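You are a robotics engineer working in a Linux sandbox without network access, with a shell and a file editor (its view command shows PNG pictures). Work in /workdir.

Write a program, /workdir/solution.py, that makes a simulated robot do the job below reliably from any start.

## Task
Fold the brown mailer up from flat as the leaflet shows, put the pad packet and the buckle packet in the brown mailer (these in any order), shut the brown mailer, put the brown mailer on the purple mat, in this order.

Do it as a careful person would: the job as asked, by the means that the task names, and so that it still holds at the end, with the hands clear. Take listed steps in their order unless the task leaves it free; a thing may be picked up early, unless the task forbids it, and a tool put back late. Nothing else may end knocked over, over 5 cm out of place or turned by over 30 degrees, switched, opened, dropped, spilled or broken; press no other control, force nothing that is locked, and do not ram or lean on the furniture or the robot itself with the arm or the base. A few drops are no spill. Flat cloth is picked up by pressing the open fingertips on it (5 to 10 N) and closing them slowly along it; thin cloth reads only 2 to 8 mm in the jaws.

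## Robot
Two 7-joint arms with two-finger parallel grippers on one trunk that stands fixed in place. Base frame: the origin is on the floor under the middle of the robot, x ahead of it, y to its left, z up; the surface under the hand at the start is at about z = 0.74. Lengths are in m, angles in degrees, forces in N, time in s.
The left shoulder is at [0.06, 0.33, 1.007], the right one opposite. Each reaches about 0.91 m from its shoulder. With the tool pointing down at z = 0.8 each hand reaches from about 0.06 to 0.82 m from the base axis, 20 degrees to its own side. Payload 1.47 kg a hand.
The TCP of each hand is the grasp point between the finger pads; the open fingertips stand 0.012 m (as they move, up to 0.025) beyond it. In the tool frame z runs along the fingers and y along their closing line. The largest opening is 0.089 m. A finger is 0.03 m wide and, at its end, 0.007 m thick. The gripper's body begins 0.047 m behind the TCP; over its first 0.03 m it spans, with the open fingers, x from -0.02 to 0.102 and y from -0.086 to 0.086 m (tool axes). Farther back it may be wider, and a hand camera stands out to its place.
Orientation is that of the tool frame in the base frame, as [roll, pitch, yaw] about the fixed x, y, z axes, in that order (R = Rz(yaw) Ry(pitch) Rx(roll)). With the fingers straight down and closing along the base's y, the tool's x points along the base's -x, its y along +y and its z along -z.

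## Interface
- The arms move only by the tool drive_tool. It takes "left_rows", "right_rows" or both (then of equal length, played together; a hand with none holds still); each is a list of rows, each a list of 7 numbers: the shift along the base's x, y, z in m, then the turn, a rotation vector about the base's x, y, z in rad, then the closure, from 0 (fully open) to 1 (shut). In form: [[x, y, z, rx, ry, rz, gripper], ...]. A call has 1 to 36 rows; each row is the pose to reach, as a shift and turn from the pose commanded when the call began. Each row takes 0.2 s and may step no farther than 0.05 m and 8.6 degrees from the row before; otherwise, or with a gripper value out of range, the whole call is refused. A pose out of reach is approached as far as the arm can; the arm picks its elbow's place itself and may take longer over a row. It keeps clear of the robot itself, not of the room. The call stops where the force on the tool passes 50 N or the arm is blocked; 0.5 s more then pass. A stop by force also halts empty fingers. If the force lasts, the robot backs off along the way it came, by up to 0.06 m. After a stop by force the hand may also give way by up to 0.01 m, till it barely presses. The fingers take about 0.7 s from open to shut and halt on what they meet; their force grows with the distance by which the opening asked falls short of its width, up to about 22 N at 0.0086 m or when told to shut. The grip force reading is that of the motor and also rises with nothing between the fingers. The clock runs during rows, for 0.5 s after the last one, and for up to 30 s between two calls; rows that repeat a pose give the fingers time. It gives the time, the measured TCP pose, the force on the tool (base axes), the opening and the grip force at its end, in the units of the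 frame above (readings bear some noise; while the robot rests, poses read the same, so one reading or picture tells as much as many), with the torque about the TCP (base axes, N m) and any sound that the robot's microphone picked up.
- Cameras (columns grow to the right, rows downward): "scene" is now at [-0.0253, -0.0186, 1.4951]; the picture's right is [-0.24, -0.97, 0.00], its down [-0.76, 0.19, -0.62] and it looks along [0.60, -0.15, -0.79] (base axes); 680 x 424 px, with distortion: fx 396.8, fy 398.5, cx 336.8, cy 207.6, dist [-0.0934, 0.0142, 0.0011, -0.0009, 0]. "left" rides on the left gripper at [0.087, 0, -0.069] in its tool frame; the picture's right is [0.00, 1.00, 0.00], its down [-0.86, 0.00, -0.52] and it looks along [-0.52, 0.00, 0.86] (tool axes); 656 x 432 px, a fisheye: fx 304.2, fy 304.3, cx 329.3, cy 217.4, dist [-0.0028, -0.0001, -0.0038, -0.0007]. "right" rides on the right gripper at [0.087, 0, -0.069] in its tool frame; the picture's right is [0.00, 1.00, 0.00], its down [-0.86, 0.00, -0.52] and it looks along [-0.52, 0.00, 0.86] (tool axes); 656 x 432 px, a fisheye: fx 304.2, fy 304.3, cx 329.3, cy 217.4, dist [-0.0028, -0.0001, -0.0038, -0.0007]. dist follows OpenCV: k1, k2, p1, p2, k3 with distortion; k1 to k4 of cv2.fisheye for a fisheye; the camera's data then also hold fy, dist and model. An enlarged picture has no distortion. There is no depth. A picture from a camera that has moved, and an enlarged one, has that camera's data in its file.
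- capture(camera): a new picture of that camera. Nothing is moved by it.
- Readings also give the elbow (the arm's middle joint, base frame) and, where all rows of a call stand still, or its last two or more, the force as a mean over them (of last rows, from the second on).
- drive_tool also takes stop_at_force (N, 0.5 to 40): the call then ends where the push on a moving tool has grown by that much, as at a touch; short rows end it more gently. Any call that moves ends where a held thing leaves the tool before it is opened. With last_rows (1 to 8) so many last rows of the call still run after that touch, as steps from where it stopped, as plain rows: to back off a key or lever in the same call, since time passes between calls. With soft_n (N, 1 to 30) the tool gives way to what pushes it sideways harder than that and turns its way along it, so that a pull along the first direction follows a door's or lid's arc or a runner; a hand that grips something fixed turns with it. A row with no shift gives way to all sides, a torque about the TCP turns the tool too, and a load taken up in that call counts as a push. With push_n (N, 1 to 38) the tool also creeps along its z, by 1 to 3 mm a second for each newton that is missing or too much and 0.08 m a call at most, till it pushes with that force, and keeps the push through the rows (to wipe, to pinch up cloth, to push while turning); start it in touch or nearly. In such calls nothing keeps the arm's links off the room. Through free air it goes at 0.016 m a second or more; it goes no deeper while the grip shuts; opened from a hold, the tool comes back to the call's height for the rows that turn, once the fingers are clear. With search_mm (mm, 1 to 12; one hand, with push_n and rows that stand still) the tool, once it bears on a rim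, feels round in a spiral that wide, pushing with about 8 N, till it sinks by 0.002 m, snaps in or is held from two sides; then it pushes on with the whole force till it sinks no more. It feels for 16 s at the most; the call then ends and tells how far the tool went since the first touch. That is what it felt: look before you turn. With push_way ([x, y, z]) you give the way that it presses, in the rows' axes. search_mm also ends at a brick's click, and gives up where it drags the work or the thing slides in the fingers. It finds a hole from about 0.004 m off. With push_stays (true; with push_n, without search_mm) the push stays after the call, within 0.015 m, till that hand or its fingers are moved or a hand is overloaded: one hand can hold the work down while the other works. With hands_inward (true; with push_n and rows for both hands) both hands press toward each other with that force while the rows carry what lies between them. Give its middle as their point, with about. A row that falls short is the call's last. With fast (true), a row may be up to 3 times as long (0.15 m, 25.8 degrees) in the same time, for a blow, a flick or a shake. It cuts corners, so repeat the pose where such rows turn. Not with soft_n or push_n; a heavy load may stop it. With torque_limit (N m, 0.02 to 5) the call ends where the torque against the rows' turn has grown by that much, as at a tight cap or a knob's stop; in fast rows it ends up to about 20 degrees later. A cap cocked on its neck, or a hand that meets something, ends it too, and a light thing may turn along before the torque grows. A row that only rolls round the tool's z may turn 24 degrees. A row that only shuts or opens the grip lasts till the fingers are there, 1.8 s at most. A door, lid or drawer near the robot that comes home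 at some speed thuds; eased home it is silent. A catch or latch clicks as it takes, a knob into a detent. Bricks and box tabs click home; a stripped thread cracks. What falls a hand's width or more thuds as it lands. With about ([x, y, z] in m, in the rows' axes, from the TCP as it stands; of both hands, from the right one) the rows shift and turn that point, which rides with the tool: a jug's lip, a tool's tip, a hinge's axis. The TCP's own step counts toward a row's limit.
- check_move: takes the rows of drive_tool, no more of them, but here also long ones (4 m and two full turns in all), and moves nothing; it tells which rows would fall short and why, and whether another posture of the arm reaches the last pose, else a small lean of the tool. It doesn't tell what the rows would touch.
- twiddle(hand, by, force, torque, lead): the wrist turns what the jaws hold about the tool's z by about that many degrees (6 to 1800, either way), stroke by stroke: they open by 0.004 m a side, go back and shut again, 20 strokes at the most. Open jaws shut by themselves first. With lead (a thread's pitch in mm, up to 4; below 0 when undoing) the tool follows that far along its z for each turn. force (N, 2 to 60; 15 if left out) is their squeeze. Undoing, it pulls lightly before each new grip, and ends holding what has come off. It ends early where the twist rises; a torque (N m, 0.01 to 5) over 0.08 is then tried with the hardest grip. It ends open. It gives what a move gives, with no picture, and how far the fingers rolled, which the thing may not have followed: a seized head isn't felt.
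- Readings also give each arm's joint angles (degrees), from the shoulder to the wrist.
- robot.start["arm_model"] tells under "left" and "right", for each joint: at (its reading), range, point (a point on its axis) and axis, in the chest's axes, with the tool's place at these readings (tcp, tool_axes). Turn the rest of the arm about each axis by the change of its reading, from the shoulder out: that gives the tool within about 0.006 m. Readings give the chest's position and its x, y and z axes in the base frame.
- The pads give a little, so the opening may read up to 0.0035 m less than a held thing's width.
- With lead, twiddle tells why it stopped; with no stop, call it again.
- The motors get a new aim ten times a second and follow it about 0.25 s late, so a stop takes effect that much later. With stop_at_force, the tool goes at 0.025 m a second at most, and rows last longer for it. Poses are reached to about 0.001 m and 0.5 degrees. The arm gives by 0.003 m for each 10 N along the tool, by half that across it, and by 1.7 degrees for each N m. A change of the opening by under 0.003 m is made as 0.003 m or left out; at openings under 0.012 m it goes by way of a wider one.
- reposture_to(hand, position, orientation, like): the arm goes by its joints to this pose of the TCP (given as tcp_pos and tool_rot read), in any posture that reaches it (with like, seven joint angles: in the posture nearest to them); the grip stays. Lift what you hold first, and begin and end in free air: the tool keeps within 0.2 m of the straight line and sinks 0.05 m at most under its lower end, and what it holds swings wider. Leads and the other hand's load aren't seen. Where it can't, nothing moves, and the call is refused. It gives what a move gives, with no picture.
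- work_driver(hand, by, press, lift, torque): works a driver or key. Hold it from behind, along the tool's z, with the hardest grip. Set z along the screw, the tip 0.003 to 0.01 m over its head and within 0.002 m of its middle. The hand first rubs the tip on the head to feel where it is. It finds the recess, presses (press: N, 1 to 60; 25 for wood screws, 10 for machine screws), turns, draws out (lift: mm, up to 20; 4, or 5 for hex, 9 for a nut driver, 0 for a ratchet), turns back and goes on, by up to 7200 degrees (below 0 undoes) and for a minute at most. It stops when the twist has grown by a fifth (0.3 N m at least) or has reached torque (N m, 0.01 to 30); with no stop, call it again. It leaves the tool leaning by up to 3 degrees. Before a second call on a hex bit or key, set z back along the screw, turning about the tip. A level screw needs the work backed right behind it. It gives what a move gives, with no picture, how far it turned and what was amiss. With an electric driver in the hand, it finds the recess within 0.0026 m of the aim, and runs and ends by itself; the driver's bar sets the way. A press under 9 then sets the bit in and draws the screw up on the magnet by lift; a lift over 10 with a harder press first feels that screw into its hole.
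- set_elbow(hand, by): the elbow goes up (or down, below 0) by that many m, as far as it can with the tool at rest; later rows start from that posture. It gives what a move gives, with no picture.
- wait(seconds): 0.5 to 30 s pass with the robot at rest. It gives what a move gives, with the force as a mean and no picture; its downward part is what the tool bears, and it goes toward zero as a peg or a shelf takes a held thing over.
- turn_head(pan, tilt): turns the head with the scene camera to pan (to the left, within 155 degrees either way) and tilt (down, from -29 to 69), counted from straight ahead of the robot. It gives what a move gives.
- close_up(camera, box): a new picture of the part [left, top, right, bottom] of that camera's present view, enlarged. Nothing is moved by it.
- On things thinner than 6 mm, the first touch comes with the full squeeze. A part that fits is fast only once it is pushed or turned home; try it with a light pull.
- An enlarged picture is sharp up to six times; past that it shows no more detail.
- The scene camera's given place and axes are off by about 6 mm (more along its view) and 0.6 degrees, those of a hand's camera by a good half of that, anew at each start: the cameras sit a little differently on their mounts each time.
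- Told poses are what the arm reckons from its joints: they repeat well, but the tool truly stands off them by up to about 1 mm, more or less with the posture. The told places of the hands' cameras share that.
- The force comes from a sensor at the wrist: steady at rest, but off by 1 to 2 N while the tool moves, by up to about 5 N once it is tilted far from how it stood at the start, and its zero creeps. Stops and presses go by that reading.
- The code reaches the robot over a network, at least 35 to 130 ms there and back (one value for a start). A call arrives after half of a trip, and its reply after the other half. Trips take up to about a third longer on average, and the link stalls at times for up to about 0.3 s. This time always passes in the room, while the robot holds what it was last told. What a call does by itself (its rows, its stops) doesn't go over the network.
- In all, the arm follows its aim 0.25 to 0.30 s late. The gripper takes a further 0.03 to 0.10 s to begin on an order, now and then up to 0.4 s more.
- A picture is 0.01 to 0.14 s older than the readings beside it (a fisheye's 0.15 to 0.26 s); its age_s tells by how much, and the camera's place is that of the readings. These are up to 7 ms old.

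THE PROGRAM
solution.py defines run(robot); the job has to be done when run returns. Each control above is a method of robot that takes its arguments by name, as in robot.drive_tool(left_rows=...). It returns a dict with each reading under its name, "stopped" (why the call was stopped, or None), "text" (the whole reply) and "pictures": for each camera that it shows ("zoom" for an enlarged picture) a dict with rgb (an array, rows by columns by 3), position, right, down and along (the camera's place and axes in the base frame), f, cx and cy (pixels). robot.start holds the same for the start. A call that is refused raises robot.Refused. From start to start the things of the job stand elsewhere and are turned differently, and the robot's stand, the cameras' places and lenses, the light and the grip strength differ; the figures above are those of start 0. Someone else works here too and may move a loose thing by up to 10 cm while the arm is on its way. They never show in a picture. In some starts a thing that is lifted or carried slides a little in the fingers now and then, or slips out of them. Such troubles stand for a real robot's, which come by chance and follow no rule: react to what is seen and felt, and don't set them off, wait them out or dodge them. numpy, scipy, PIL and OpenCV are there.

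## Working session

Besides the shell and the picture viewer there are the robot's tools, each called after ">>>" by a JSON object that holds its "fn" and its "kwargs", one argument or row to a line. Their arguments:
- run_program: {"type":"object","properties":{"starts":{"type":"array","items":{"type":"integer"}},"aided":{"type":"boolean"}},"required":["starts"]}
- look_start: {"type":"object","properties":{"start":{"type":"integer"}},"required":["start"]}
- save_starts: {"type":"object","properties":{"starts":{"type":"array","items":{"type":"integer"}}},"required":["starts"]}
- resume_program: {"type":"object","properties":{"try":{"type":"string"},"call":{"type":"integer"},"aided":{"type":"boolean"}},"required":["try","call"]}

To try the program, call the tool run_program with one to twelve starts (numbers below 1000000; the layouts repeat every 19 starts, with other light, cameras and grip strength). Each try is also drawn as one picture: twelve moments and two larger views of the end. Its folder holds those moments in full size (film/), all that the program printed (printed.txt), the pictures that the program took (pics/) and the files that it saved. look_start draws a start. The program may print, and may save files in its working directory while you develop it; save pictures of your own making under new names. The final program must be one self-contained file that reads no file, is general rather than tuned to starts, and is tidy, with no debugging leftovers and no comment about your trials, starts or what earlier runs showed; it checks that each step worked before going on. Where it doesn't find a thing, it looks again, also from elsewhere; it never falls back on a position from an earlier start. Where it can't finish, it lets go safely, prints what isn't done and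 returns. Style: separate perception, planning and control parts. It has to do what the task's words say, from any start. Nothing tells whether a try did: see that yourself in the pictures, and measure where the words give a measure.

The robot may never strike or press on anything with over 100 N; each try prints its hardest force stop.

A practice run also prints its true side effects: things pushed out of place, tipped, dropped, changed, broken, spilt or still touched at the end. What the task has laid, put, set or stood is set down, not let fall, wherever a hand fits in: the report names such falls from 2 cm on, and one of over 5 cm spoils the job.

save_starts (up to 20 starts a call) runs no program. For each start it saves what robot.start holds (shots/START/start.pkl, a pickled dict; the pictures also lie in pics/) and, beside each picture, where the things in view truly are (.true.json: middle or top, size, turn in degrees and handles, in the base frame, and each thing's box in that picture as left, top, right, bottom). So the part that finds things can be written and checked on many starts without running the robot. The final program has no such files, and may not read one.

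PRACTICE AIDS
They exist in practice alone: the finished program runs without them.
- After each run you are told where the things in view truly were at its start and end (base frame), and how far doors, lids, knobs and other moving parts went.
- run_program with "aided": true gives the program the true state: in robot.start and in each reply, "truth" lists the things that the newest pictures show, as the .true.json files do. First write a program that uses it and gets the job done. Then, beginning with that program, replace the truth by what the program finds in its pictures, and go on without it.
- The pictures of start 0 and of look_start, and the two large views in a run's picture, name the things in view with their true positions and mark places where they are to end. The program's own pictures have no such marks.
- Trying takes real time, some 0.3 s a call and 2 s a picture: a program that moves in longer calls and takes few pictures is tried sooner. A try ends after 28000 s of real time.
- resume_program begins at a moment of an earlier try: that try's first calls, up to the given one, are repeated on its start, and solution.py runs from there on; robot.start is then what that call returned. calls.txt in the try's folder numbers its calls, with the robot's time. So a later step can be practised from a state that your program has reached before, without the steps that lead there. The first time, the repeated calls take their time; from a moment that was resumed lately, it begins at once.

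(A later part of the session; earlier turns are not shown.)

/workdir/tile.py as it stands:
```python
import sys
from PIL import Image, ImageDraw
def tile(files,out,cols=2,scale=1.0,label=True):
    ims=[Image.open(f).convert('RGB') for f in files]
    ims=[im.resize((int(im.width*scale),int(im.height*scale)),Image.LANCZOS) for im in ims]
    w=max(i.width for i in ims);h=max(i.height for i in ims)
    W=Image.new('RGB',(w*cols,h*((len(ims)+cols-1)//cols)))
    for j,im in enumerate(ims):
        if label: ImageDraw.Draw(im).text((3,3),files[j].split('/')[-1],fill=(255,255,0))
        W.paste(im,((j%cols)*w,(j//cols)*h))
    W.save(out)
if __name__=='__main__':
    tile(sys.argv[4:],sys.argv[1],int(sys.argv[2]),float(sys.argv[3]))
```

```bash
cd /workdir; cat src/c_planning.py
```

```text
# ================================================================================================
# Planning
# ================================================================================================

FULL_GAP = 88.9
SHOULDER = {side: np.array([330.0 * side, 60, 267]) for side in HAND}
MIRROR = np.diag([-1.0, 1, 1])


class Pose(namedtuple("Pose", "tip axes gap")):
    """A hand: the point between its fingertips, its tool axes and the opening of its jaws."""

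    def __new__(cls, tip, axes, gap=0):
        return super().__new__(cls, np.array(tip, float), axes, float(gap))

    def but(self, x=None, y=None, z=None, gap=None):
        tip = [old if new is None else new for old, new in zip(self.tip, (x, y, z))]
        return Pose(tip, self.axes, self.gap if gap is None else gap)

    def moved(self, x=0, y=0, z=0):
        return Pose(self.tip + (x, y, z), self.axes, self.gap)

    def toward(self, other, share):
        rotation = Rotation.from_rotvec(share * turn_between(self.axes, other.axes)).as_matrix()
        return Pose(self.tip + share * (other.tip - self.tip), rotation @ self.axes,
                    self.gap + share * (other.gap - self.gap))

    def angle_to(self, other):
        return np.degrees(np.linalg.norm(turn_between(self.axes, other.axes)))

    def on(self, side):
        """This pose of the right hand, as it is for the hand of the given side."""
        if side == RIGHT:
            return self
        return Pose(MIRROR @ self.tip, MIRROR @ self.axes * (1, -1, 1), self.gap)

    def out_of(self, place):
        return Pose(place.outward(self.tip), place.axes @ self.axes, self.gap)

    def into(self, place):
        return Pose(place.inward(self.tip), place.axes.T @ self.axes, self.gap)


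def on_side(side, path):
    return [pose.on(side) for pose in path]


def aim(camera, toward=0, lean=0):
    """Tool axes with the fingers down, the camera at one azimuth and a lean toward another."""
    return turn(heading(toward + 90), lean) @ turn(Z, camera) @ np.diag([1.0, -1, -1])


def bearing(side, point):
    return azimuth(point - SHOULDER[side])


def elbow_out(side, pose):
    """Joint angles like those of an upright hand at this bench pose, with the elbow outward."""
    roll = side * wrap(bearing(side, pose.tip) - azimuth(pose.axes[:, 0]))
    return -50, 25, 80, 125, -25, 55, min(roll + 20, 160)


TUCK_POSTURE = (-112, -18, 110, 121, 80, 83, 53)
WING_POSTURE = (-120, -35, 115, 125, 90, 95, -138)
LEANING_POSTURE = (-35, 25, 62, 143, -55, 30, -100)
ASIDE = Pose((250, 440, 170), aim(-120))
OUT_OF_VIEW = Pose((430, 350, 250), aim(-150))
CALIBRATION_POSES = (Pose((140, 0, 120), aim(-115)), Pose((140, 125, 120), aim(65)))


def finger_reach(axes, way, gap=0):
    """How far the fingertips stand out from the point between them, along a way."""
    x, y, z = axes.T @ way
    return 12 * abs(x) + (6 + gap / 2) * abs(y) + 3 * np.hypot(x, z) - 3 * z


def pad_at(point, axes, gap, facing):
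    """The pose in which the pad that faces the given way has its lower edge at a point."""
    closing = axes[:, 1] * np.sign(axes[:, 1] @ facing)
    return Pose(np.asarray(point) + closing * gap / 2, axes, gap)


def pads_at(first, second, camera):
    """The pose in which the lower edges of the two pads are at two points."""
    apart = np.subtract(second, first)
    y = unit(apart)
    x = unit(heading(camera) - y * (heading(camera) @ y))
    y = y * -np.sign(np.cross(x, y)[2])
    return Pose(first + apart / 2, np.stack([x, y, np.cross(x, y)], 1), np.linalg.norm(apart))


class Flap(namedtuple("Flap", "hinge flat folding")):
    """A panel that runs from `hinge` along `flat` when unfolded and turns toward `folding`."""

    def along(self, angle):
        return self.flat * cosd(angle) + self.folding * sind(angle)

    def point(self, radius, angle, behind=HALF_CARD):
        return self.hinge + radius * self.along(angle) - behind * self.along(angle + 90)

    def pushed(self, axes, radius, angle):
        """Shut fingers against the panel's outer face."""
        behind = HALF_CARD + finger_reach(axes, self.along(angle + 90))
        return Pose(self.point(radius, angle, behind), axes)


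class Peel:
    """Lifting a flap off the table by the friction of one pad on the flap's free edge.

    `push` is the force on the edge. A small lift to `trial` lets the pad bite, and one to `crack`
    breaks the fresh crease, while the pad moves in by `give` to follow a flap that bends.
    """

    GAP, LEAN = 60, 7

    def __init__(self, hinge, outward, length, camera, push, trial, crack, give):
        self.flap = Flap(np.array([*hinge, HALF_CARD]), outward, Z)
        self.length, self.camera = length, camera
        self.push, self.trial, self.crack, self.give = push, trial, crack, give

    def axes(self, angle):
        x = turn(np.cross(self.flap.flat, Z), angle) @ heading(self.camera)
        z = -self.flap.along(90 - self.LEAN)
        z = unit(z - x * (x @ z))
        return np.stack([x, np.cross(z, x), z], 1)

    def at(self, inset, angle):
        """The pad `inset` inside the flap's edge, with the flap at an angle."""
        point = self.flap.point(self.length - inset, angle)
        return pad_at(point, self.axes(angle), self.GAP, -self.flap.flat)

    def on_table(self, inset):
        return self.at(inset, 0).moved(z=-1.5)

    def under(self, angle, overlap, inset):
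        """The flap's edge resting `overlap` up the pad."""
        pose = self.at(0, angle)
        return pose.moved(*(overlap * pose.axes[:, 2] - inset * self.flap.flat))

    def hover(self, height=100):
        return self.at(-5, 0).moved(z=height)

    def meet(self, inset):
        return [self.hover(2)] + [self.on_table(v) for v in (-5, -5, 0, inset, inset)]

    def bite(self, inset):
        shares = (0.15, 0.3, 0.45, 0.6, 0.8, 1, 1, 1, 1, 1, 1, 0.7, 0.5, 0.3)
        return ([self.on_table(inset)] * 2 + [self.at(inset, self.trial * s) for s in shares]
                + [self.at(inset / 2, self.trial * 0.15), self.at(-3, self.trial * 0.1)]
                + [self.on_table(v) for v in (-3, 0, inset, inset)])

    def lower(self, inset):
        shares = ((1, 1), (1, 1), (0.9, 0.8), (0.8, 0.6), (0.6, 0.45), (0.3, 0.3), (0, 0.25))
        return ([self.at(inset * a, self.crack * b) for a, b in shares]
                + [self.at(-5, self.crack * 0.2)])

    def raise_to(self, end):
        return [self.under(3.5, 6, -6)] + [self.under(a, 6 + max(0, a - 32) / 5, 3 * cosd(a))
                                           for a in np.linspace(4, end, 22)]


# --- Moving the blank ---------------------------------------------------------------------------

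def work_place(mat, free_depth):
    """Where the mailer is folded: squarely before the robot, clear of mat and leaflet."""
    return Place(min(0, mat.x - MAT_SIZE[0] / 2 - 235), min(475, free_depth - 282), 0)


def drag_route(start, goal, mat, free_depth, table_front):
    """The places by way of which the blank gets to the goal. It turns where there is room."""
    if abs(wrap(start.yaw)) < 15:
        return [goal]
    y = min(max(goal.y + BLANK_CENTRE[1], table_front + 180), free_depth - BLANK_RADIUS - 20)
    pivot = np.array([min(goal.x, mat.x - MAT_SIZE[0] / 2 - BLANK_RADIUS - 20), y, 0])
    return [Place(*(pivot - turn(Z, yaw) @ BLANK_CENTRE)[:2], yaw)
            for yaw in (start.yaw, 0)] + [goal]


def drag_stroke(start, goal):
    """Paths for two fingertips that press on the blank and slide it toward the goal.

    The card slips under them as it does on the table, so they go farther than it has to.
    """
    angle = 1.45 * np.clip(wrap(goal.yaw - start.yaw), -50, 50)
    angle += np.clip(angle, -2.5, 2.5)
    centre = start.outward(BLANK_CENTRE)
    shift = goal.outward(BLANK_CENTRE) - centre
    distance = np.linalg.norm(shift) + 1e-6
    shift *= (1.45 * min(distance, 100) + min(distance, 3)) / distance
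    middle = start.outward((0, 10, 0)) - centre - 0.15 * shift
    paths = {}
    for side in HAND:
        axes = Pose((0, 0, 0), aim(-135, -45, 22)).on(side).axes
        height = 2 * HALF_CARD + finger_reach(axes, -Z) - 4
        arm = middle + 70 * side * heading(-angle / 2)
        slide = [Pose(centre + s * shift + turn(Z, s * angle) @ arm + height * Z, axes)
                 for s in np.linspace(0, 1, 3 + int(max(abs(angle) / 8, distance / 12)))]
        paths[side] = ([slide[0].moved(z=30), slide[0].moved(z=8), slide[0]] + slide
                       + [slide[-1], slide[-1].moved(z=8), slide[-1].moved(z=30)])
    return paths


def clearance(points, route):
    """How far points are from all that the blank may sweep along a route."""
    centres = [place.outward(BLANK_CENTRE) for place in route]
    swept = np.concatenate([np.linspace(a, b, 12) for a, b in zip(centres, centres[1:] or centres)])
    return np.linalg.norm(points[..., None, :2] - swept[:, :2], axis=-1).min(-1) - BLANK_RADIUS


# --- Folding the tray ---------------------------------------------------------------------------

FRONT_HOLD = Pose((12, 24, 3), aim(-23, 157, 52), 30)
BACK_HOLD = Pose((-10, -8, 3), aim(-80, 180, 35))
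FLAP_HOLD = Pose((-170, 0, 3), aim(0, 180, 40), 70)
FLOOR_HOLD = Pose((-45, -3, 3), aim(-70, 200, 28))
FRONT_PEEL = Peel((29, -51.5), -Y, 57, camera=0, push=10, trial=12, crack=40, give=0)
BACK_PEEL = Peel((95, 51.5), Y, 145.1, camera=-19.5, push=5.5, trial=15, crack=40, give=3)
SIDE_PEEL = {side: Peel((88.2 * side, -27), side * X, 119.3, camera=-90, push=4, trial=14,
                        crack=44, give=4) for side in HAND}
ROLL_SHAPES = {"flat": (0, 0, 0), "cracked": (10, 7, 1), "sagging": (45, 8, 3),
               "raised": (90, 18, 10), "sprung": (51, 46, 63), "rolled": (90, 72, 108),
               "seated": (90, 93, 86)}


def roll_folds(side, shape):
    return {f"{HAND[side]} {name}": angle
            for name, angle in zip(("wall", "crest", "liner"), ROLL_SHAPES[shape])}


def wall(way, x):
    """The front (-1) or back (+1) wall, at one point of its crease."""
    return Flap(np.array([x, 51.5 * way, HALF_CARD]), way * Y, Z)


def front_crease():
    """Paths that overbend the front wall, so that it springs back upright, and that leave it."""
    peel = FRONT_PEEL
    bend = ([peel.at(-5, 2)] + [peel.under(a, 6 + a / 30, 6 * cosd(a)) for a in range(8, 90, 8)]
            + [peel.at(10, a) for a in range(100, 165, 8)])
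    leave = [peel.at(10, a) for a in (145, 125, 105, 85, 75)] + [peel.at(10, 75).moved(60, 0, 70)]
    return [[pose.moved(x=35) for pose in path] for path in (bend, leave)]


def back_release():
    peel = BACK_PEEL
    return ([peel.under(a, 18, 0) for a in range(85, 30, -10)]
            + [peel.under(35, 18, -20), peel.under(35, -50, -20)])


def back_crease(start, end=178):
    """Paths that lift the back wall by the lid's wing, overbend it and leave it."""
    def by_wing(angle, radius=132, x=98):
        return wall(1, x).pushed(aim(0, 0, 15), radius, angle)

    def by_wall(angle, radius=48, x=10):
        return wall(1, x).pushed(aim(0, 90, 12), radius, angle)

    crossing = [by_wall(126, 110, 50), by_wall(128, 50)]
    bend = ([by_wing(start, 190), by_wing(start - 6, 160)]
            + [by_wing(a) for a in np.linspace(start + 9, 125, 9)] + crossing
            + [by_wall(a) for a in np.linspace(136, end, 12)])
    leave = crossing[::-1] + [by_wing(a) for a in range(120, 79, -10)] + [by_wing(76, 160, 190)]
    return bend, leave


def ear_crease(side, way):
    """Paths to the front (-1) or back (+1) ear of a side, to overbend it and to leave it."""
    ear = Flap(np.array([84.9, 51.5 * way, 20]), X, -way * Y)
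    towards, leans = ((5, -38), (46, 40)) if way > 0 else ((-35, -15), (35, 35))

    def pushing(angle):
        axes = aim(-104 - 4 * way, *(np.interp(angle, (0, 90), v) for v in (towards, leans)))
        return ear.pushed(axes, np.interp(angle, (0, 80, 120, 170), (38, 30, 28, 36)), angle)

    behind = pushing(-55).but(x=104, y=113 * way)
    if way > 0:
        come = [behind.but(175, -20, 110), behind.but(x=175, z=60), behind.but(x=150), behind]
    else:
        come = [behind.but(z=85), behind]
    bend = [pushing(a) for a in np.linspace(-35, 168, 12)]
    leave = [pushing(a) for a in (140, 110, 85, 70)] + [pushing(65).moved(60, -8 - 7 * way, 65)]
    return [on_side(side, path) for path in (come, bend, leave)]


def roll_over(side):
    """Bend the raised side flap over the ears and take its free half between the fingers."""
    def outer(x, z, gap, lean=0):
        return pad_at((x, -20, z), aim(-90, 0, lean), gap, -X)

    def inner(x, z, gap, lean=0):
        return pad_at((x, -20, z), aim(-90, 0, lean), gap, X)

    over = [outer(60, 97, 40, 4), outer(52, 88, 32), outer(48, 76, 32), outer(47, 64, 32)]
    over += [outer(47, 52, gap) for gap in (32, 14, 0, 0)] + [inner(44, 56, 0)]
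    straddle = [inner(43, 60, gap, -np.interp(gap, (0, 38, 68, 78), (2, 6, 6, 3)))
                for gap in (0, 3, *range(8, 75, 6), 78)] + [inner(44, 54, 78)]
    return on_side(side, over + straddle + [inner(46, 48, gap, 2) for gap in (76, 69, 62, 56, 51)])


def roll_gather(side):
    """Bring a side that has sprung open back up between the fingers."""
    pads = ((125, 115, 167, 83), (118, 76, 160, 42), (108, 72, 150, 39), (98, 69, 140, 37),
            (88, 68, 130, 38), (77, 68, 120, 40), (66, 67, 110, 42), (56, 65, 100, 44),
            (48, 60, 93, 46), (46, 54, 92, 46))
    return on_side(side, [pads_at((a, -20, b), (c, -20, d), -90) for a, b, c, d in pads])


def roll_home(side):
    """Sweep the liner down against the outer wall, ending with both pinched."""
    path = [pad_at((46, -20, 48), aim(-90, 0, 2), 46, X)]
    for angle, radius, outer in ((115, 42, 90), (125, 44, 90), (135, 46, 91), (145, 46, 92),
                                 (153, 45, 92), (160, 43, 92), (166, 41, 92), (171, 39, 92),
                                 (176, 37, 91)):
        x, z = 81.5 - radius * sind(angle), 60 + radius * cosd(angle)
        path.append(pad_at((x, -20, z), aim(-90), outer - x, X))
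    return on_side(side, path + [WALL_PINCH.but(gap=gap) for gap in (8, 0, 0, 0)])


WALL_PINCH = Pose((84.9, -20, 24), aim(-90))
WALL_GRIP = Pose((84.9, -18, 26), aim(-90, -90, 22))
CREST_PRESS = Pose((81, -20, 75), aim(-90))

# --- Handling the packets -----------------------------------------------------------------------

GRASP_LEAN = 13
PACKET_BERTH = {"pad": (-26, 4), "buckle": (31, 4)}


class Grasp(namedtuple("Grasp", "camera lean width")):
    """A way to hold a packet: the camera's azimuth, the lean toward it, the width in the jaws."""

    def pose(self, x, y, floor=0):
        axes = aim(self.camera, self.camera, self.lean)
        return Pose((x, y, floor + finger_reach(axes, -Z) + 2.5), axes)

    def strain(self, x, y):
        """Below 1 where the left arm's length and wrist allow this grasp at a spot."""
        tip, axes, _ = self.pose(x, y)
        back = SHOULDER[LEFT] - tip + 300 * Z
        wrist = tip - 272 * axes[:, 2] + 76 * unit(back - axes[:, 2] * (back @ axes[:, 2]))
        return max(np.linalg.norm(wrist - SHOULDER[LEFT]) / 615,
                   abs(wrap(self.camera - bearing(LEFT, tip))) / 145)


def choose_grasp(name, place):
    """The grasp with which a packet can go into the tray, or else one that reaches it."""
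    length, width, _ = PACKET_SIZE[name]
    options = [Grasp(place.yaw + swing, lean, size)
               for size, swings in ((width, (0, 180)), (length, (90, 270)))
               for lean in (GRASP_LEAN, -10, -25, -38)
               for swing in sorted(swings, key=lambda s: abs(wrap(place.yaw + s - 40)))]
    return min(options, key=lambda grasp: max(grasp.strain(place.x, place.y), 1))


def parking_spot(packet, others, route, table_corners):
    """The nearest spot in easy reach of the left hand that is clear of blank and packets."""
    low, high = table_corners + [[55], [-55]]
    x, y = np.mgrid[low[0]:high[0]:10, low[1]:high[1]:10]
    spots = np.stack([x.ravel(), y.ravel(), np.zeros(x.size)], 1)
    reach = np.linalg.norm((spots - SHOULDER[LEFT])[:, :2], axis=1)
    lack = np.maximum(55 - clearance(spots, route), 0) + np.maximum(abs(reach - 500) - 110, 0)
    for other in others:
        lack += np.maximum(120 - np.linalg.norm(spots - other, axis=1), 0)
    return spots[np.argmin(50 * lack + np.linalg.norm(spots - packet, axis=1))]


def into_tray(name, start, grasp):
    """Path, in the mailer's frame, that takes a held packet from `start` to over its berth."""
    x, y = PACKET_BERTH[name]
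    camera = wrap(grasp.camera - 90) + 90
    gate = np.array([-190, -10, start.tip[2]])
    path = []
    for share in np.linspace(0, 1, 7)[1:]:
        swung = camera + share * (-70 - camera)
        path.append(Pose(start.tip + share * (gate - start.tip) + 0 * Z,
                         aim(swung, swung, grasp.lean)))
    berth = grasp._replace(camera=-90).pose(x, y, 2 * HALF_CARD)
    berth = Pose(berth.tip + 2.5 * Z, turn(Y, -7 * np.sign(x)) @ berth.axes)
    return path + [berth.but(x=-140, z=85), berth.but(z=85)], berth


# --- Shutting and carrying ----------------------------------------------------------------------

LID = Flap(np.array([-40, 51.5, 58.3]), Z, -Y)
LID_LENGTH = 99.8
CREST_HOLD = pad_at((86.5, 0, 60), aim(-90, 0, 35), 20, X)


def tuck_crease():
    """Paths that pinch the tuck flap from the right, overbend it and leave it."""
    def holding(angle, gap=2):
        fold = turn(X, angle)
        return Pose((0, 51.5, 158.1) + fold @ (55, 0, 27),
                    fold @ aim(0, 0, np.interp(angle, (0, 110), (60, 84))), gap)

    come = [holding(0, 30).moved(90, 0, 50)] + [holding(0, gap) for gap in (30, 12, 2, 2, 2)]
    leave = [holding(a) for a in (115, 100, 85, 75)] + [holding(75, 24)] * 2
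    return come, [holding(a) for a in range(8, 129, 8)], leave + [leave[-1].moved(x=120)]


def wing_crease(side):
    """Paths to a wing of the upright lid, to overbend it and to leave it."""
    wing = Flap(np.array([77, 51.5, 112]), X, -Y)

    def pushing(angle):
        toward = np.interp(angle, (0, 140), (15, -42))
        radius = np.interp(angle, (45, 105), (42, 38))
        return wing.pushed(aim(toward + 175, toward, 68), radius, angle)

    behind = pushing(-15)
    come = [behind.but(185, 20, 130), behind.but(x=165), behind]
    leave = [pushing(a) for a in (140, 115, 90, 70)] + [pushing(70).moved(75, -15, 20)]
    return [on_side(side, p) for p in (come, [pushing(a) for a in range(0, 166, 15)], leave)]


def lid_shutting():
    """Paths on which one finger pulls the lid down while the other steers the tuck flap in."""
    def steering(lid, tuck, on_lid, on_tuck):
        flap = Flap(LID.point(LID_LENGTH, lid, 0), Z, -Y)
        return pads_at(LID.point(on_lid, lid), flap.point(on_tuck, lid + tuck), 0)

    def pressing(lid, on_lid, y, z):
        return pads_at(LID.point(on_lid, lid), (LID.hinge[0], y, z), 0)

    steer = [steering(*row) for row in (
        (-6, 66, 96, 44), (0, 72, 94, 44), (7, 72, 92, 44), (14, 72, 88, 44), (20, 72, 84, 44),
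        (28, 74, 76, 42), (35, 78, 68, 40), (40, 88, 62, 38), (44, 98, 58, 36), (48, 108, 56, 35),
        (52, 114, 55, 34), (56, 116, 55, 33), (60, 114, 55, 31), (64, 110, 55, 28),
        (67, 106, 55, 25))]
    press = [pressing(*row) for row in (
        (70, 56, -49, 73), (75, 57, -54, 73), (81, 58, -56, 70), (86, 59, -56, 67),
        (90, 60, -56, 64), (93, 60, -56, 63), (95, 60, -56, 62.5))]
    return [steer[0].but(-170, 0, 200), steer[0].but(x=-130, z=220), steer[0].but(z=220)], steer, press


def clamp(squeeze, lean, lift=0):
    """Both hands against the shut mailer's ends. The left one leans back to reach farther."""
    poses = {}
    for side, axes, gap in ((LEFT, aim(-60, -150, lean), 0), (RIGHT, aim(180, 0, 20), 56)):
        end = Flap(np.array([88.2 * side, 0, HALF_CARD]), Z, -side * X)
        poses[side] = end.pushed(axes, 34, 0).moved(-side * squeeze, 0, lift).but(gap=gap)
    return poses


def carrying_lean(place):
    return np.interp(np.linalg.norm((place.origin - SHOULDER[LEFT])[:2]), (530, 930), (20, 55))


def spot_on_mat(mat):
    """The mat's middle, or a little short of it where the left arm would be at full stretch."""
    away = (mat.origin - SHOULDER[LEFT])[:2]
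    short = np.clip(np.linalg.norm(away) - 940, 0, 18)
    return Place(*(mat.origin[:2] - short * unit(away * (0.6, 1))), mat.yaw)
```

```bash
cd /workdir; cat src/d_control.py; cat dev/wrap.py; cat mk log.sh last.sh
```

```text
# ================================================================================================
# Control
# ================================================================================================

class Hitch(Exception):
    """A step went wrong in a way that a new try may mend."""


class GiveUp(Exception):
    """The job cannot be finished."""


def fingertip_length(gap):
    """From the TCP to the fingertips, which reach farther as the jaws shut."""
    return np.sqrt(55.0 ** 2 - (gap / 2 - 9) ** 2) - 29.9


def tcp_of(pose):
    """A bench pose as the robot takes it: the TCP's position and axes in the base frame."""
    return to_base(pose.tip - fingertip_length(pose.gap) * pose.axes[:, 2]), BENCH_AXES @ pose.axes


class Arms:
    """Moves both hands through poses given in `frame`."""

    def __init__(self, robot):
        self.robot, self.reading, self.frame = robot, robot.start, BENCH
        self.aims = {side: self._measured(side, self.gap(side)) for side in HAND}
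        self.zero = {side: np.zeros(3) for side in HAND}

    def _measured(self, side, gap):
        angles = self.reading[f"{HAND[side]}_tool_rot"]
        axes = BENCH_AXES.T @ Rotation.from_euler("xyz", angles, degrees=True).as_matrix()
        tcp = to_bench(self.reading[f"{HAND[side]}_tcp_pos"])
        return Pose(tcp + fingertip_length(gap) * axes[:, 2], axes, gap)

    def gap(self, side):
        return 1000 * self.reading[f"{HAND[side]}_finger_gap"]

    def aimed(self, side):
        return self.aims[side].into(self.frame)

    def relaxed(self, side):
        """The pose at which the hand would stand as it does but press on nothing."""
        return self._measured(side, self.aims[side].gap).into(self.frame)

    def force(self, side):
        push = np.array(self.reading[f"{HAND[side]}_ft_force"]) - self.zero[side]
        return push @ BENCH_AXES @ self.frame.axes

    def tare(self, side):
        self.zero[side] = np.array(self.reading[f"{HAND[side]}_ft_force"])

    def heard(self, sound):
        return re.search(f"heard.*{sound}", self.reading["text"]) is not None

    def wait(self, seconds):
        self.reading = self.robot.wait(seconds=seconds)

    def follow(self, side, path, **manner):
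        return self.move({side: path}, **manner)

    def move(self, paths, step=35, swing=8, holding=False, **options):
        """Play paths, by side, together. Tells whether a touch (stop_at_force) ended them."""
        rows = self._rows(paths, step, swing)
        while rows:
            count = 1
            while count < min(len(rows), 36) and all(
                    self.aims[side].angle_to(pose) < 170 for side, pose in rows[count].items()):
                count += 1
            self.reading = self.robot.drive_tool(**options, **{
                f"{HAND[side]}_rows": [self._row(side, row[side]) for row in rows[:count]]
                for side in paths})
            why = self.reading["stopped"]
            if not why and "out of reach" not in self.reading["text"]:
                self.aims.update(rows[count - 1])
                rows = rows[count:]
                continue
            at_row = re.search(r"row (\d+)", why or "")
            done = min(int(at_row.group(1)), count) if at_row else count
            self._resume_from(rows[:done])
            if not why:
                if max(np.linalg.norm(self.aims[s].tip - rows[done - 1][s].tip) for s in paths) > 12:
                    raise Hitch("a pose is out of reach")
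                rows = rows[done:]
            elif "left the tool" in why:
                if holding:
                    raise Hitch("the load slipped from the fingers")
                rows = rows[done - 1:]
            elif "stop_at_force" in options:
                return True
            else:
                raise Hitch(why)
        return False

    def _rows(self, paths, step, swing):
        """The paths as bench poses, with as many in between as the steps' limits call for."""
        rows, last = [], {side: self.aims[side] for side in paths}
        for index in range(max(map(len, paths.values()))):
            goal = {side: path[min(index, len(path) - 1)].out_of(self.frame)
                    for side, path in paths.items()}
            count = int(np.ceil(max(
                max(np.linalg.norm(pose.tip - last[side].tip) / step, 1,
                    pose.angle_to(last[side]) / swing, abs(pose.gap - last[side].gap) / 25)
                for side, pose in goal.items()) - 1e-6))
            rows += [{side: last[side].toward(goal[side], (k + 1) / count) for side in paths}
                     for k in range(count)]
            last = goal
        return rows

    def _row(self, side, pose):
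        (start, start_axes), (end, end_axes) = tcp_of(self.aims[side]), tcp_of(pose)
        closure = np.clip(1 - pose.gap / FULL_GAP, 0, 1)
        return np.r_[end - start, turn_between(start_axes, end_axes), closure].tolist()

    def _resume_from(self, rows):
        """After a call that fell short, take over the pose that the robot now holds."""
        for side, pose in rows[-1].items():
            measured = self._measured(side, pose.gap)
            if "row's line" in self.reading["text"]:
                line = [self.aims[side]] + [row[side] for row in rows]
                measured = min((a.toward(b, s) for a, b in zip(line, line[1:])
                                for s in np.linspace(0, 1, 21)),
                               key=lambda p: np.linalg.norm(p.tip - measured.tip))
            self.aims[side] = measured

    def repose(self, side, pose, posture=None, frame=None):
        """Go through free air by the joints, into a known posture. The jaws stay as they are."""
        pose = pose.out_of(frame or self.frame).but(gap=self.aims[side].gap)
        position, axes = tcp_of(pose)
        try:
            self.reading = self.robot.reposture_to(
                hand=HAND[side], position=position.tolist(),
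                orientation=Rotation.from_matrix(axes).as_euler("xyz", degrees=True).tolist(),
                like=[float(angle) for angle in posture or elbow_out(side, pose)])
        except self.robot.Refused as refusal:
            raise Hitch(str(refusal)) from refusal
        self.aims[side] = self._measured(side, pose.gap) if self.reading["stopped"] else pose
        if self.reading["stopped"]:
            raise Hitch(self.reading["stopped"])

    def stand_aside(self, *sides, pose=ASIDE):
        for side in sides:
            goal = pose.on(side)
            if np.linalg.norm(self.aims[side].tip - goal.tip) > 1:
                self.repose(side, goal, frame=BENCH)

    def press(self, side, pose, force):
        """Come down on a point from above and bear on it, without pushing it sideways."""
        touching = pose.moved(z=finger_reach(pose.axes, -Z, pose.gap))
        self.tare(side)
        self.follow(side, [touching.moved(z=z) for z in (25, 6, 1, -3)])
        for _ in range(3):
            felt = self.force(side)
            deeper = np.clip((force - felt[2]) / 2.2, -3, 5)
            if abs(deeper) < 1 and np.linalg.norm(felt[:2]) < 2:
                break
            yielding = felt[:2] / 2 * (1 + deeper / max(felt[2] / 2.2, 2))
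            self.follow(side, [self.aimed(side).moved(*yielding, -deeper)] * 2)

    def lift(self, side, height):
        eased = self.aimed(side).but(*self.relaxed(side).tip)
        self.follow(side, [eased, eased.moved(z=4), eased.but(z=max(height, eased.tip[2] + 4))])

    def crack(self, side, peel):
        """Break a flat flap's crease. Raises a Hitch where the pad loses the edge."""
        self.follow(side, [peel.hover(50), peel.hover(8)])
        self.tare(side)
        inset = 0.9 * peel.push
        self.follow(side, peel.meet(inset), step=8)
        inset += np.clip((peel.push + 1 - self.force(side) @ peel.flap.flat) / 1.5, -2, 4)
        self.follow(side, peel.bite(inset))
        for quarter in range(4):
            self.follow(side, [peel.at(inset + peel.give * s / 4, peel.crack * (quarter + s) / 4)
                               for s in (0.25, 0.5, 0.75, 1)])
            push = self.force(side) @ peel.flap.along(peel.crack * (quarter + 1) / 4)
            if push < 1:
                self.lift(side, 100)
                raise Hitch("the pad lost the flap's edge")
            inset += peel.give / 4 + np.clip((peel.push - push) / 2, -1.5, 2.5)
        self.follow(side, peel.lower(inset), step=10)

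    def crease(self, side, bend, leave, seconds):
        """Overbend a panel and hold it there, so that the card takes a set."""
        self.follow(side, bend)
        self.wait(seconds)
        self.follow(side, leave)




# ---------------- dev wrapper ----------------
import pickle as _pk, time as _t, traceback as _tb, sys as _sys
CFG=dict(stop=None,verbose=1,resume=None,tries=4,truth=False,hook=None)
def log(*a):
    with open('log.txt','a') as f: print(*a,file=f)
TN={'front wall':'front','back wall':'back','lid':'lid','tuck flap':'tuck'}
for _w in ('left','right'):
    TN.update({f'{_w} outer wall':f'{_w} wall',f'{_w} wall top':f'{_w} crest',f'{_w} inner wall':f'{_w} liner',f'{_w} lid wing':f'{_w} wing',f'{_w} front ear':f'{_w} front ear',f'{_w} back ear':f'{_w} back ear'})
def short(n): return ''.join(w[0] for w in n.split()).upper()+('g' if 'wing' in n else '') if ' ' in n else n[:4]
def v3(v): return ','.join('%.1f'%a for a in v)
def tplace(t):
    p=to_bench(t.get('centre',t.get('top'))); return Place(p[0],p[1],wrap(t['yaw']+90))
def true_mailer(T):
    if 'brown mailer' not in T: return None
    c=tplace(T['brown mailer']); folds={v:T['brown mailer '+k]['now'] for k,v in TN.items() if 'brown mailer '+k in T}
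    ax=[T['brown mailer '+k]['axis'] for k in ('front wall','back wall','left outer wall','right outer wall','lid','tuck flap') if 'brown mailer '+k in T]
    yaw=c.yaw+np.mean([0]+[wrap(azimuth(a)-c.yaw,90) for a in ax])
    piv={'front wall':(0,-51.5,0),'back wall':(0,51.5,0),'left outer wall':(-88.2,0,0),'right outer wall':(88.2,0,0)}
    o=np.mean([c.origin]+[to_bench(T['brown mailer '+k]['pivot'])-turn(Z,yaw)@v for k,v in piv.items() if 'brown mailer '+k in T],0)
    return Mailer(Place(o[0],o[1],yaw),folds)
class Spy:
    def __init__(s,r): s.r=r; s.n=0; s.start=r.start; s.Refused=r.Refused; s.T={t['name']:t for t in r.start.get('truth') or []}; s.all=dict(s.T); s.seen={}; s.time=0; s.job=None
    def __getattr__(s,name):
        def f(**k):
            r=getattr(s.r,name)(**k); s.n+=1; s.time=r.get('time',s.time)
            if r.get('truth'): s.T={t['name']:t for t in r['truth']}; s.all.update(s.T)
            ex=[l[:170] for l in r['text'].split('\n') if not l.startswith(('left_','right_','chest','head','truth','time','right j','left j'))]
            if name in('drive_tool','reposture_to','wait'):
                o=''; m=true_mailer(s.T)
                if m:
                    ch={n:a for n,a in m.folds.items() if abs(a-s.seen.get(n,0))>1.5}; s.seen.update(ch)
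                    o=' '.join('%s=%.0f'%(short(n),a) for n,a in ch.items())
                    if not m.place.near(s.seen.get('P',BENCH),1.5,.7): s.seen['P']=m.place; o+=' box '+v3(m.place)
                    if s.T['brown mailer']['tilt']>1: o+=' tilt %d'%s.T['brown mailer']['tilt']
                for n in ('pad packet','buckle packet','purple mat'):
                    if n in s.T and not tplace(s.T[n]).near(s.seen.get(n,BENCH),2,3): s.seen[n]=tplace(s.T[n]); o+=' %s %s z%.0f t%s'%(n[:3],v3(s.seen[n]),to_bench(s.T[n].get('centre',s.T[n].get('top')))[2],s.T[n].get('tilt'))
                hs=[h for h in HAND.values() if h+'_rows' in k or k.get('hand')==h]
                fr=_sys._getframe(1); names=[]
                while fr:
                    if fr.f_code.co_name not in('move','follow','<lambda>','run','attempt','f','<module>','both'): names.append(fr.f_code.co_name)
                    if fr.f_code.co_name=='attempt': break
                    fr=fr.f_back
                with open('moves.txt','a') as fo: print('#%d'%s.n,'<'.join(names[:2]),' '.join('%s %s g%.1f F%s J%s'%(h[0],v3(s.job.arms.frame.inward(to_bench(r[h+'_tcp_pos'])+fingertip_length(r[h+'_finger_gap']*1000)*(BENCH_AXES.T@Rotation.from_euler('xyz',r[h+'_tool_rot'],degrees=True).as_matrix()[:,2]))),r[h+'_finger_gap']*1000,v3(np.array(r[h+'_ft_force'])@BENCH_AXES),','.join('%.0f'%a for a in r[h+'_joint angles'])) for h in hs),'|',o,file=fo)
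                if ex: log('  #%d'%s.n,names[:2],ex)
            return r
        return f
def run(robot):
    spy=Spy(robot); job=Job(spy); spy.job=job; E=job.eyes; t0=_t.time()
    def dump(tag,**k): _pk.dump(dict(place=tuple(E.mailer.place),folds=E.mailer.folds,mounts=E.mounts,T=spy.T,all=spy.all,tw=E.plan.table_warmth if E.plan else 0,step=job.steps[0][0],**k),open('%03d_%s.pkl'%(spy.n,tag),'wb'))
    def after(name,fn):
        old=getattr(E,name)
        def f(*a,**k): r=old(*a,**k); fn(r,*a); return r
        setattr(E,name,f)
    def err(tag):
        m=true_mailer(spy.all); p=E.mailer.place
        log('  #%d %s'%(spy.n,tag),'err '+v3((p.x-m.place.x,p.y-m.place.y,wrap(p.yaw-m.place.yaw))) if m else v3(p))
        if CFG['truth'] and m: E.mailer=Mailer(m.place,E.mailer.folds)
    after('view',lambda v,*a:dump(v.camera,pic=v.picture)); after('zoom',lambda v,*a:dump('zoom',pic=v.picture))
    after('find_mailer',lambda r,*a:err('find %s'%(r and v3(r)))); after('calibrate',lambda r,*a:err('calib %s'%r))
    oldtrack=E.track
    def track(*a):
        r=oldtrack(*a); err('track' if r else 'TRACK FAIL'); return r or CFG['truth']
    E.track=track
    oldread=E.read
    def read(options):
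        c=oldread(options); m=true_mailer(spy.all)
        log('  #%d read'%spy.n,c,{short(n):round(m.folds.get(n,999)) for n in options[c]} if m else list(options[c])[0])
        if CFG['truth']:
            c=min(options,key=lambda k:sum(abs(a-m.folds.get(n,a))*(.1 if 'ear' in n else 1) for n,a in options[k].items())+1e-3*(k!=c)); E.assume(options[c])
        return c
    E.read=read
    oldinit=Hitch.__init__
    def hinit(s,*a): oldinit(s,*a); log('  #%d HITCH'%spy.n,*a)
    Hitch.__init__=hinit
    try:
        if CFG['resume']:
            R=CFG['resume']; E.mailer=Mailer(Place(*R['place']),R['folds']); E.mounts={k:np.array(v) for k,v in R['mounts'].items()}; job.route=[Place(*p) for p in R['route']]
            job.arms.frame=E.mailer.place; job.arms.aims={s:Pose(a,np.array(b),g) for s,(a,b,g) in R['aims'].items()}
            job.holder=R['holder'] and (R['holder'][0],globals()[R['holder'][1]]); del job.steps[:-R['left']]; E.survey()
        if CFG['hook']: CFG['hook'](job,spy)
        while job.steps:
            what,step=job.steps[0]
            with open('states.txt','a') as f: print(repr(dict(n=spy.n,what=what,left=len(job.steps),place=[float(v) for v in E.mailer.place],folds={k:float(v) for k,v in E.mailer.folds.items()},mounts={k:v.tolist() for k,v in E.mounts.items()},route=[[float(v) for v in p] for p in job.route],aims={s:(p.tip.tolist(),p.axes.tolist(),p.gap) for s,p in job.arms.aims.items()},holder=job.holder and (job.holder[0],[k for k,v in globals().items() if v is job.holder[1]][0]))),file=f)
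            if what==CFG['stop']: break
            log('#%d t=%.0f real=%.0f %s'%(spy.n,spy.time,_t.time()-t0,what))
            job.attempt(step,CFG['tries']); job.steps.pop(0)
        log('#%d t=%.0f real=%.0f END'%(spy.n,spy.time,_t.time()-t0))
    except GiveUp as e: log('GIVEUP',e)
    except Exception: log(' | '.join(l.strip()[-110:] for l in _tb.format_exc().split('\n')[3:] if l.strip().startswith('File') or not l.startswith(' ')))
#!/bin/bash
# mk final | mk "cfg python" [run step]
cd /workdir; cat src/[a-e]_*.py > solution.py
if [ "$1" != final ]; then cat dev/wrap.py >> solution.py; [ -f dev/hook.py ] && cat dev/hook.py >> solution.py; echo "CFG.update($1)" >> solution.py
 if [ -n "$2" ]; then l=$(grep "$3" runs/$2*/states.txt | head -1); echo "CFG.update(resume=$l)" >> solution.py; base=$(cat runs/$2*/base 2>/dev/null || echo 0); echo "resume at call $(( $(echo "$l" | sed "s/{'n': \([0-9]*\).*/\1/") + base ))"; fi
fi; python3 -m py_compile solution.py
#!/bin/bash
cd /workdir; d=${1:-$(ls -d runs/* | tail -1)}; cat $(find $d -name log.txt)
#!/bin/bash
# usage: last.sh cols scale [glob] [run]
cd /workdir; d=${4:-$(ls -d runs/* | tail -1)}; python3 tile.py pics/t.png $1 $2 $(ls $d/pics/${3:-*}.png | grep -v '/000_'); echo $d
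```

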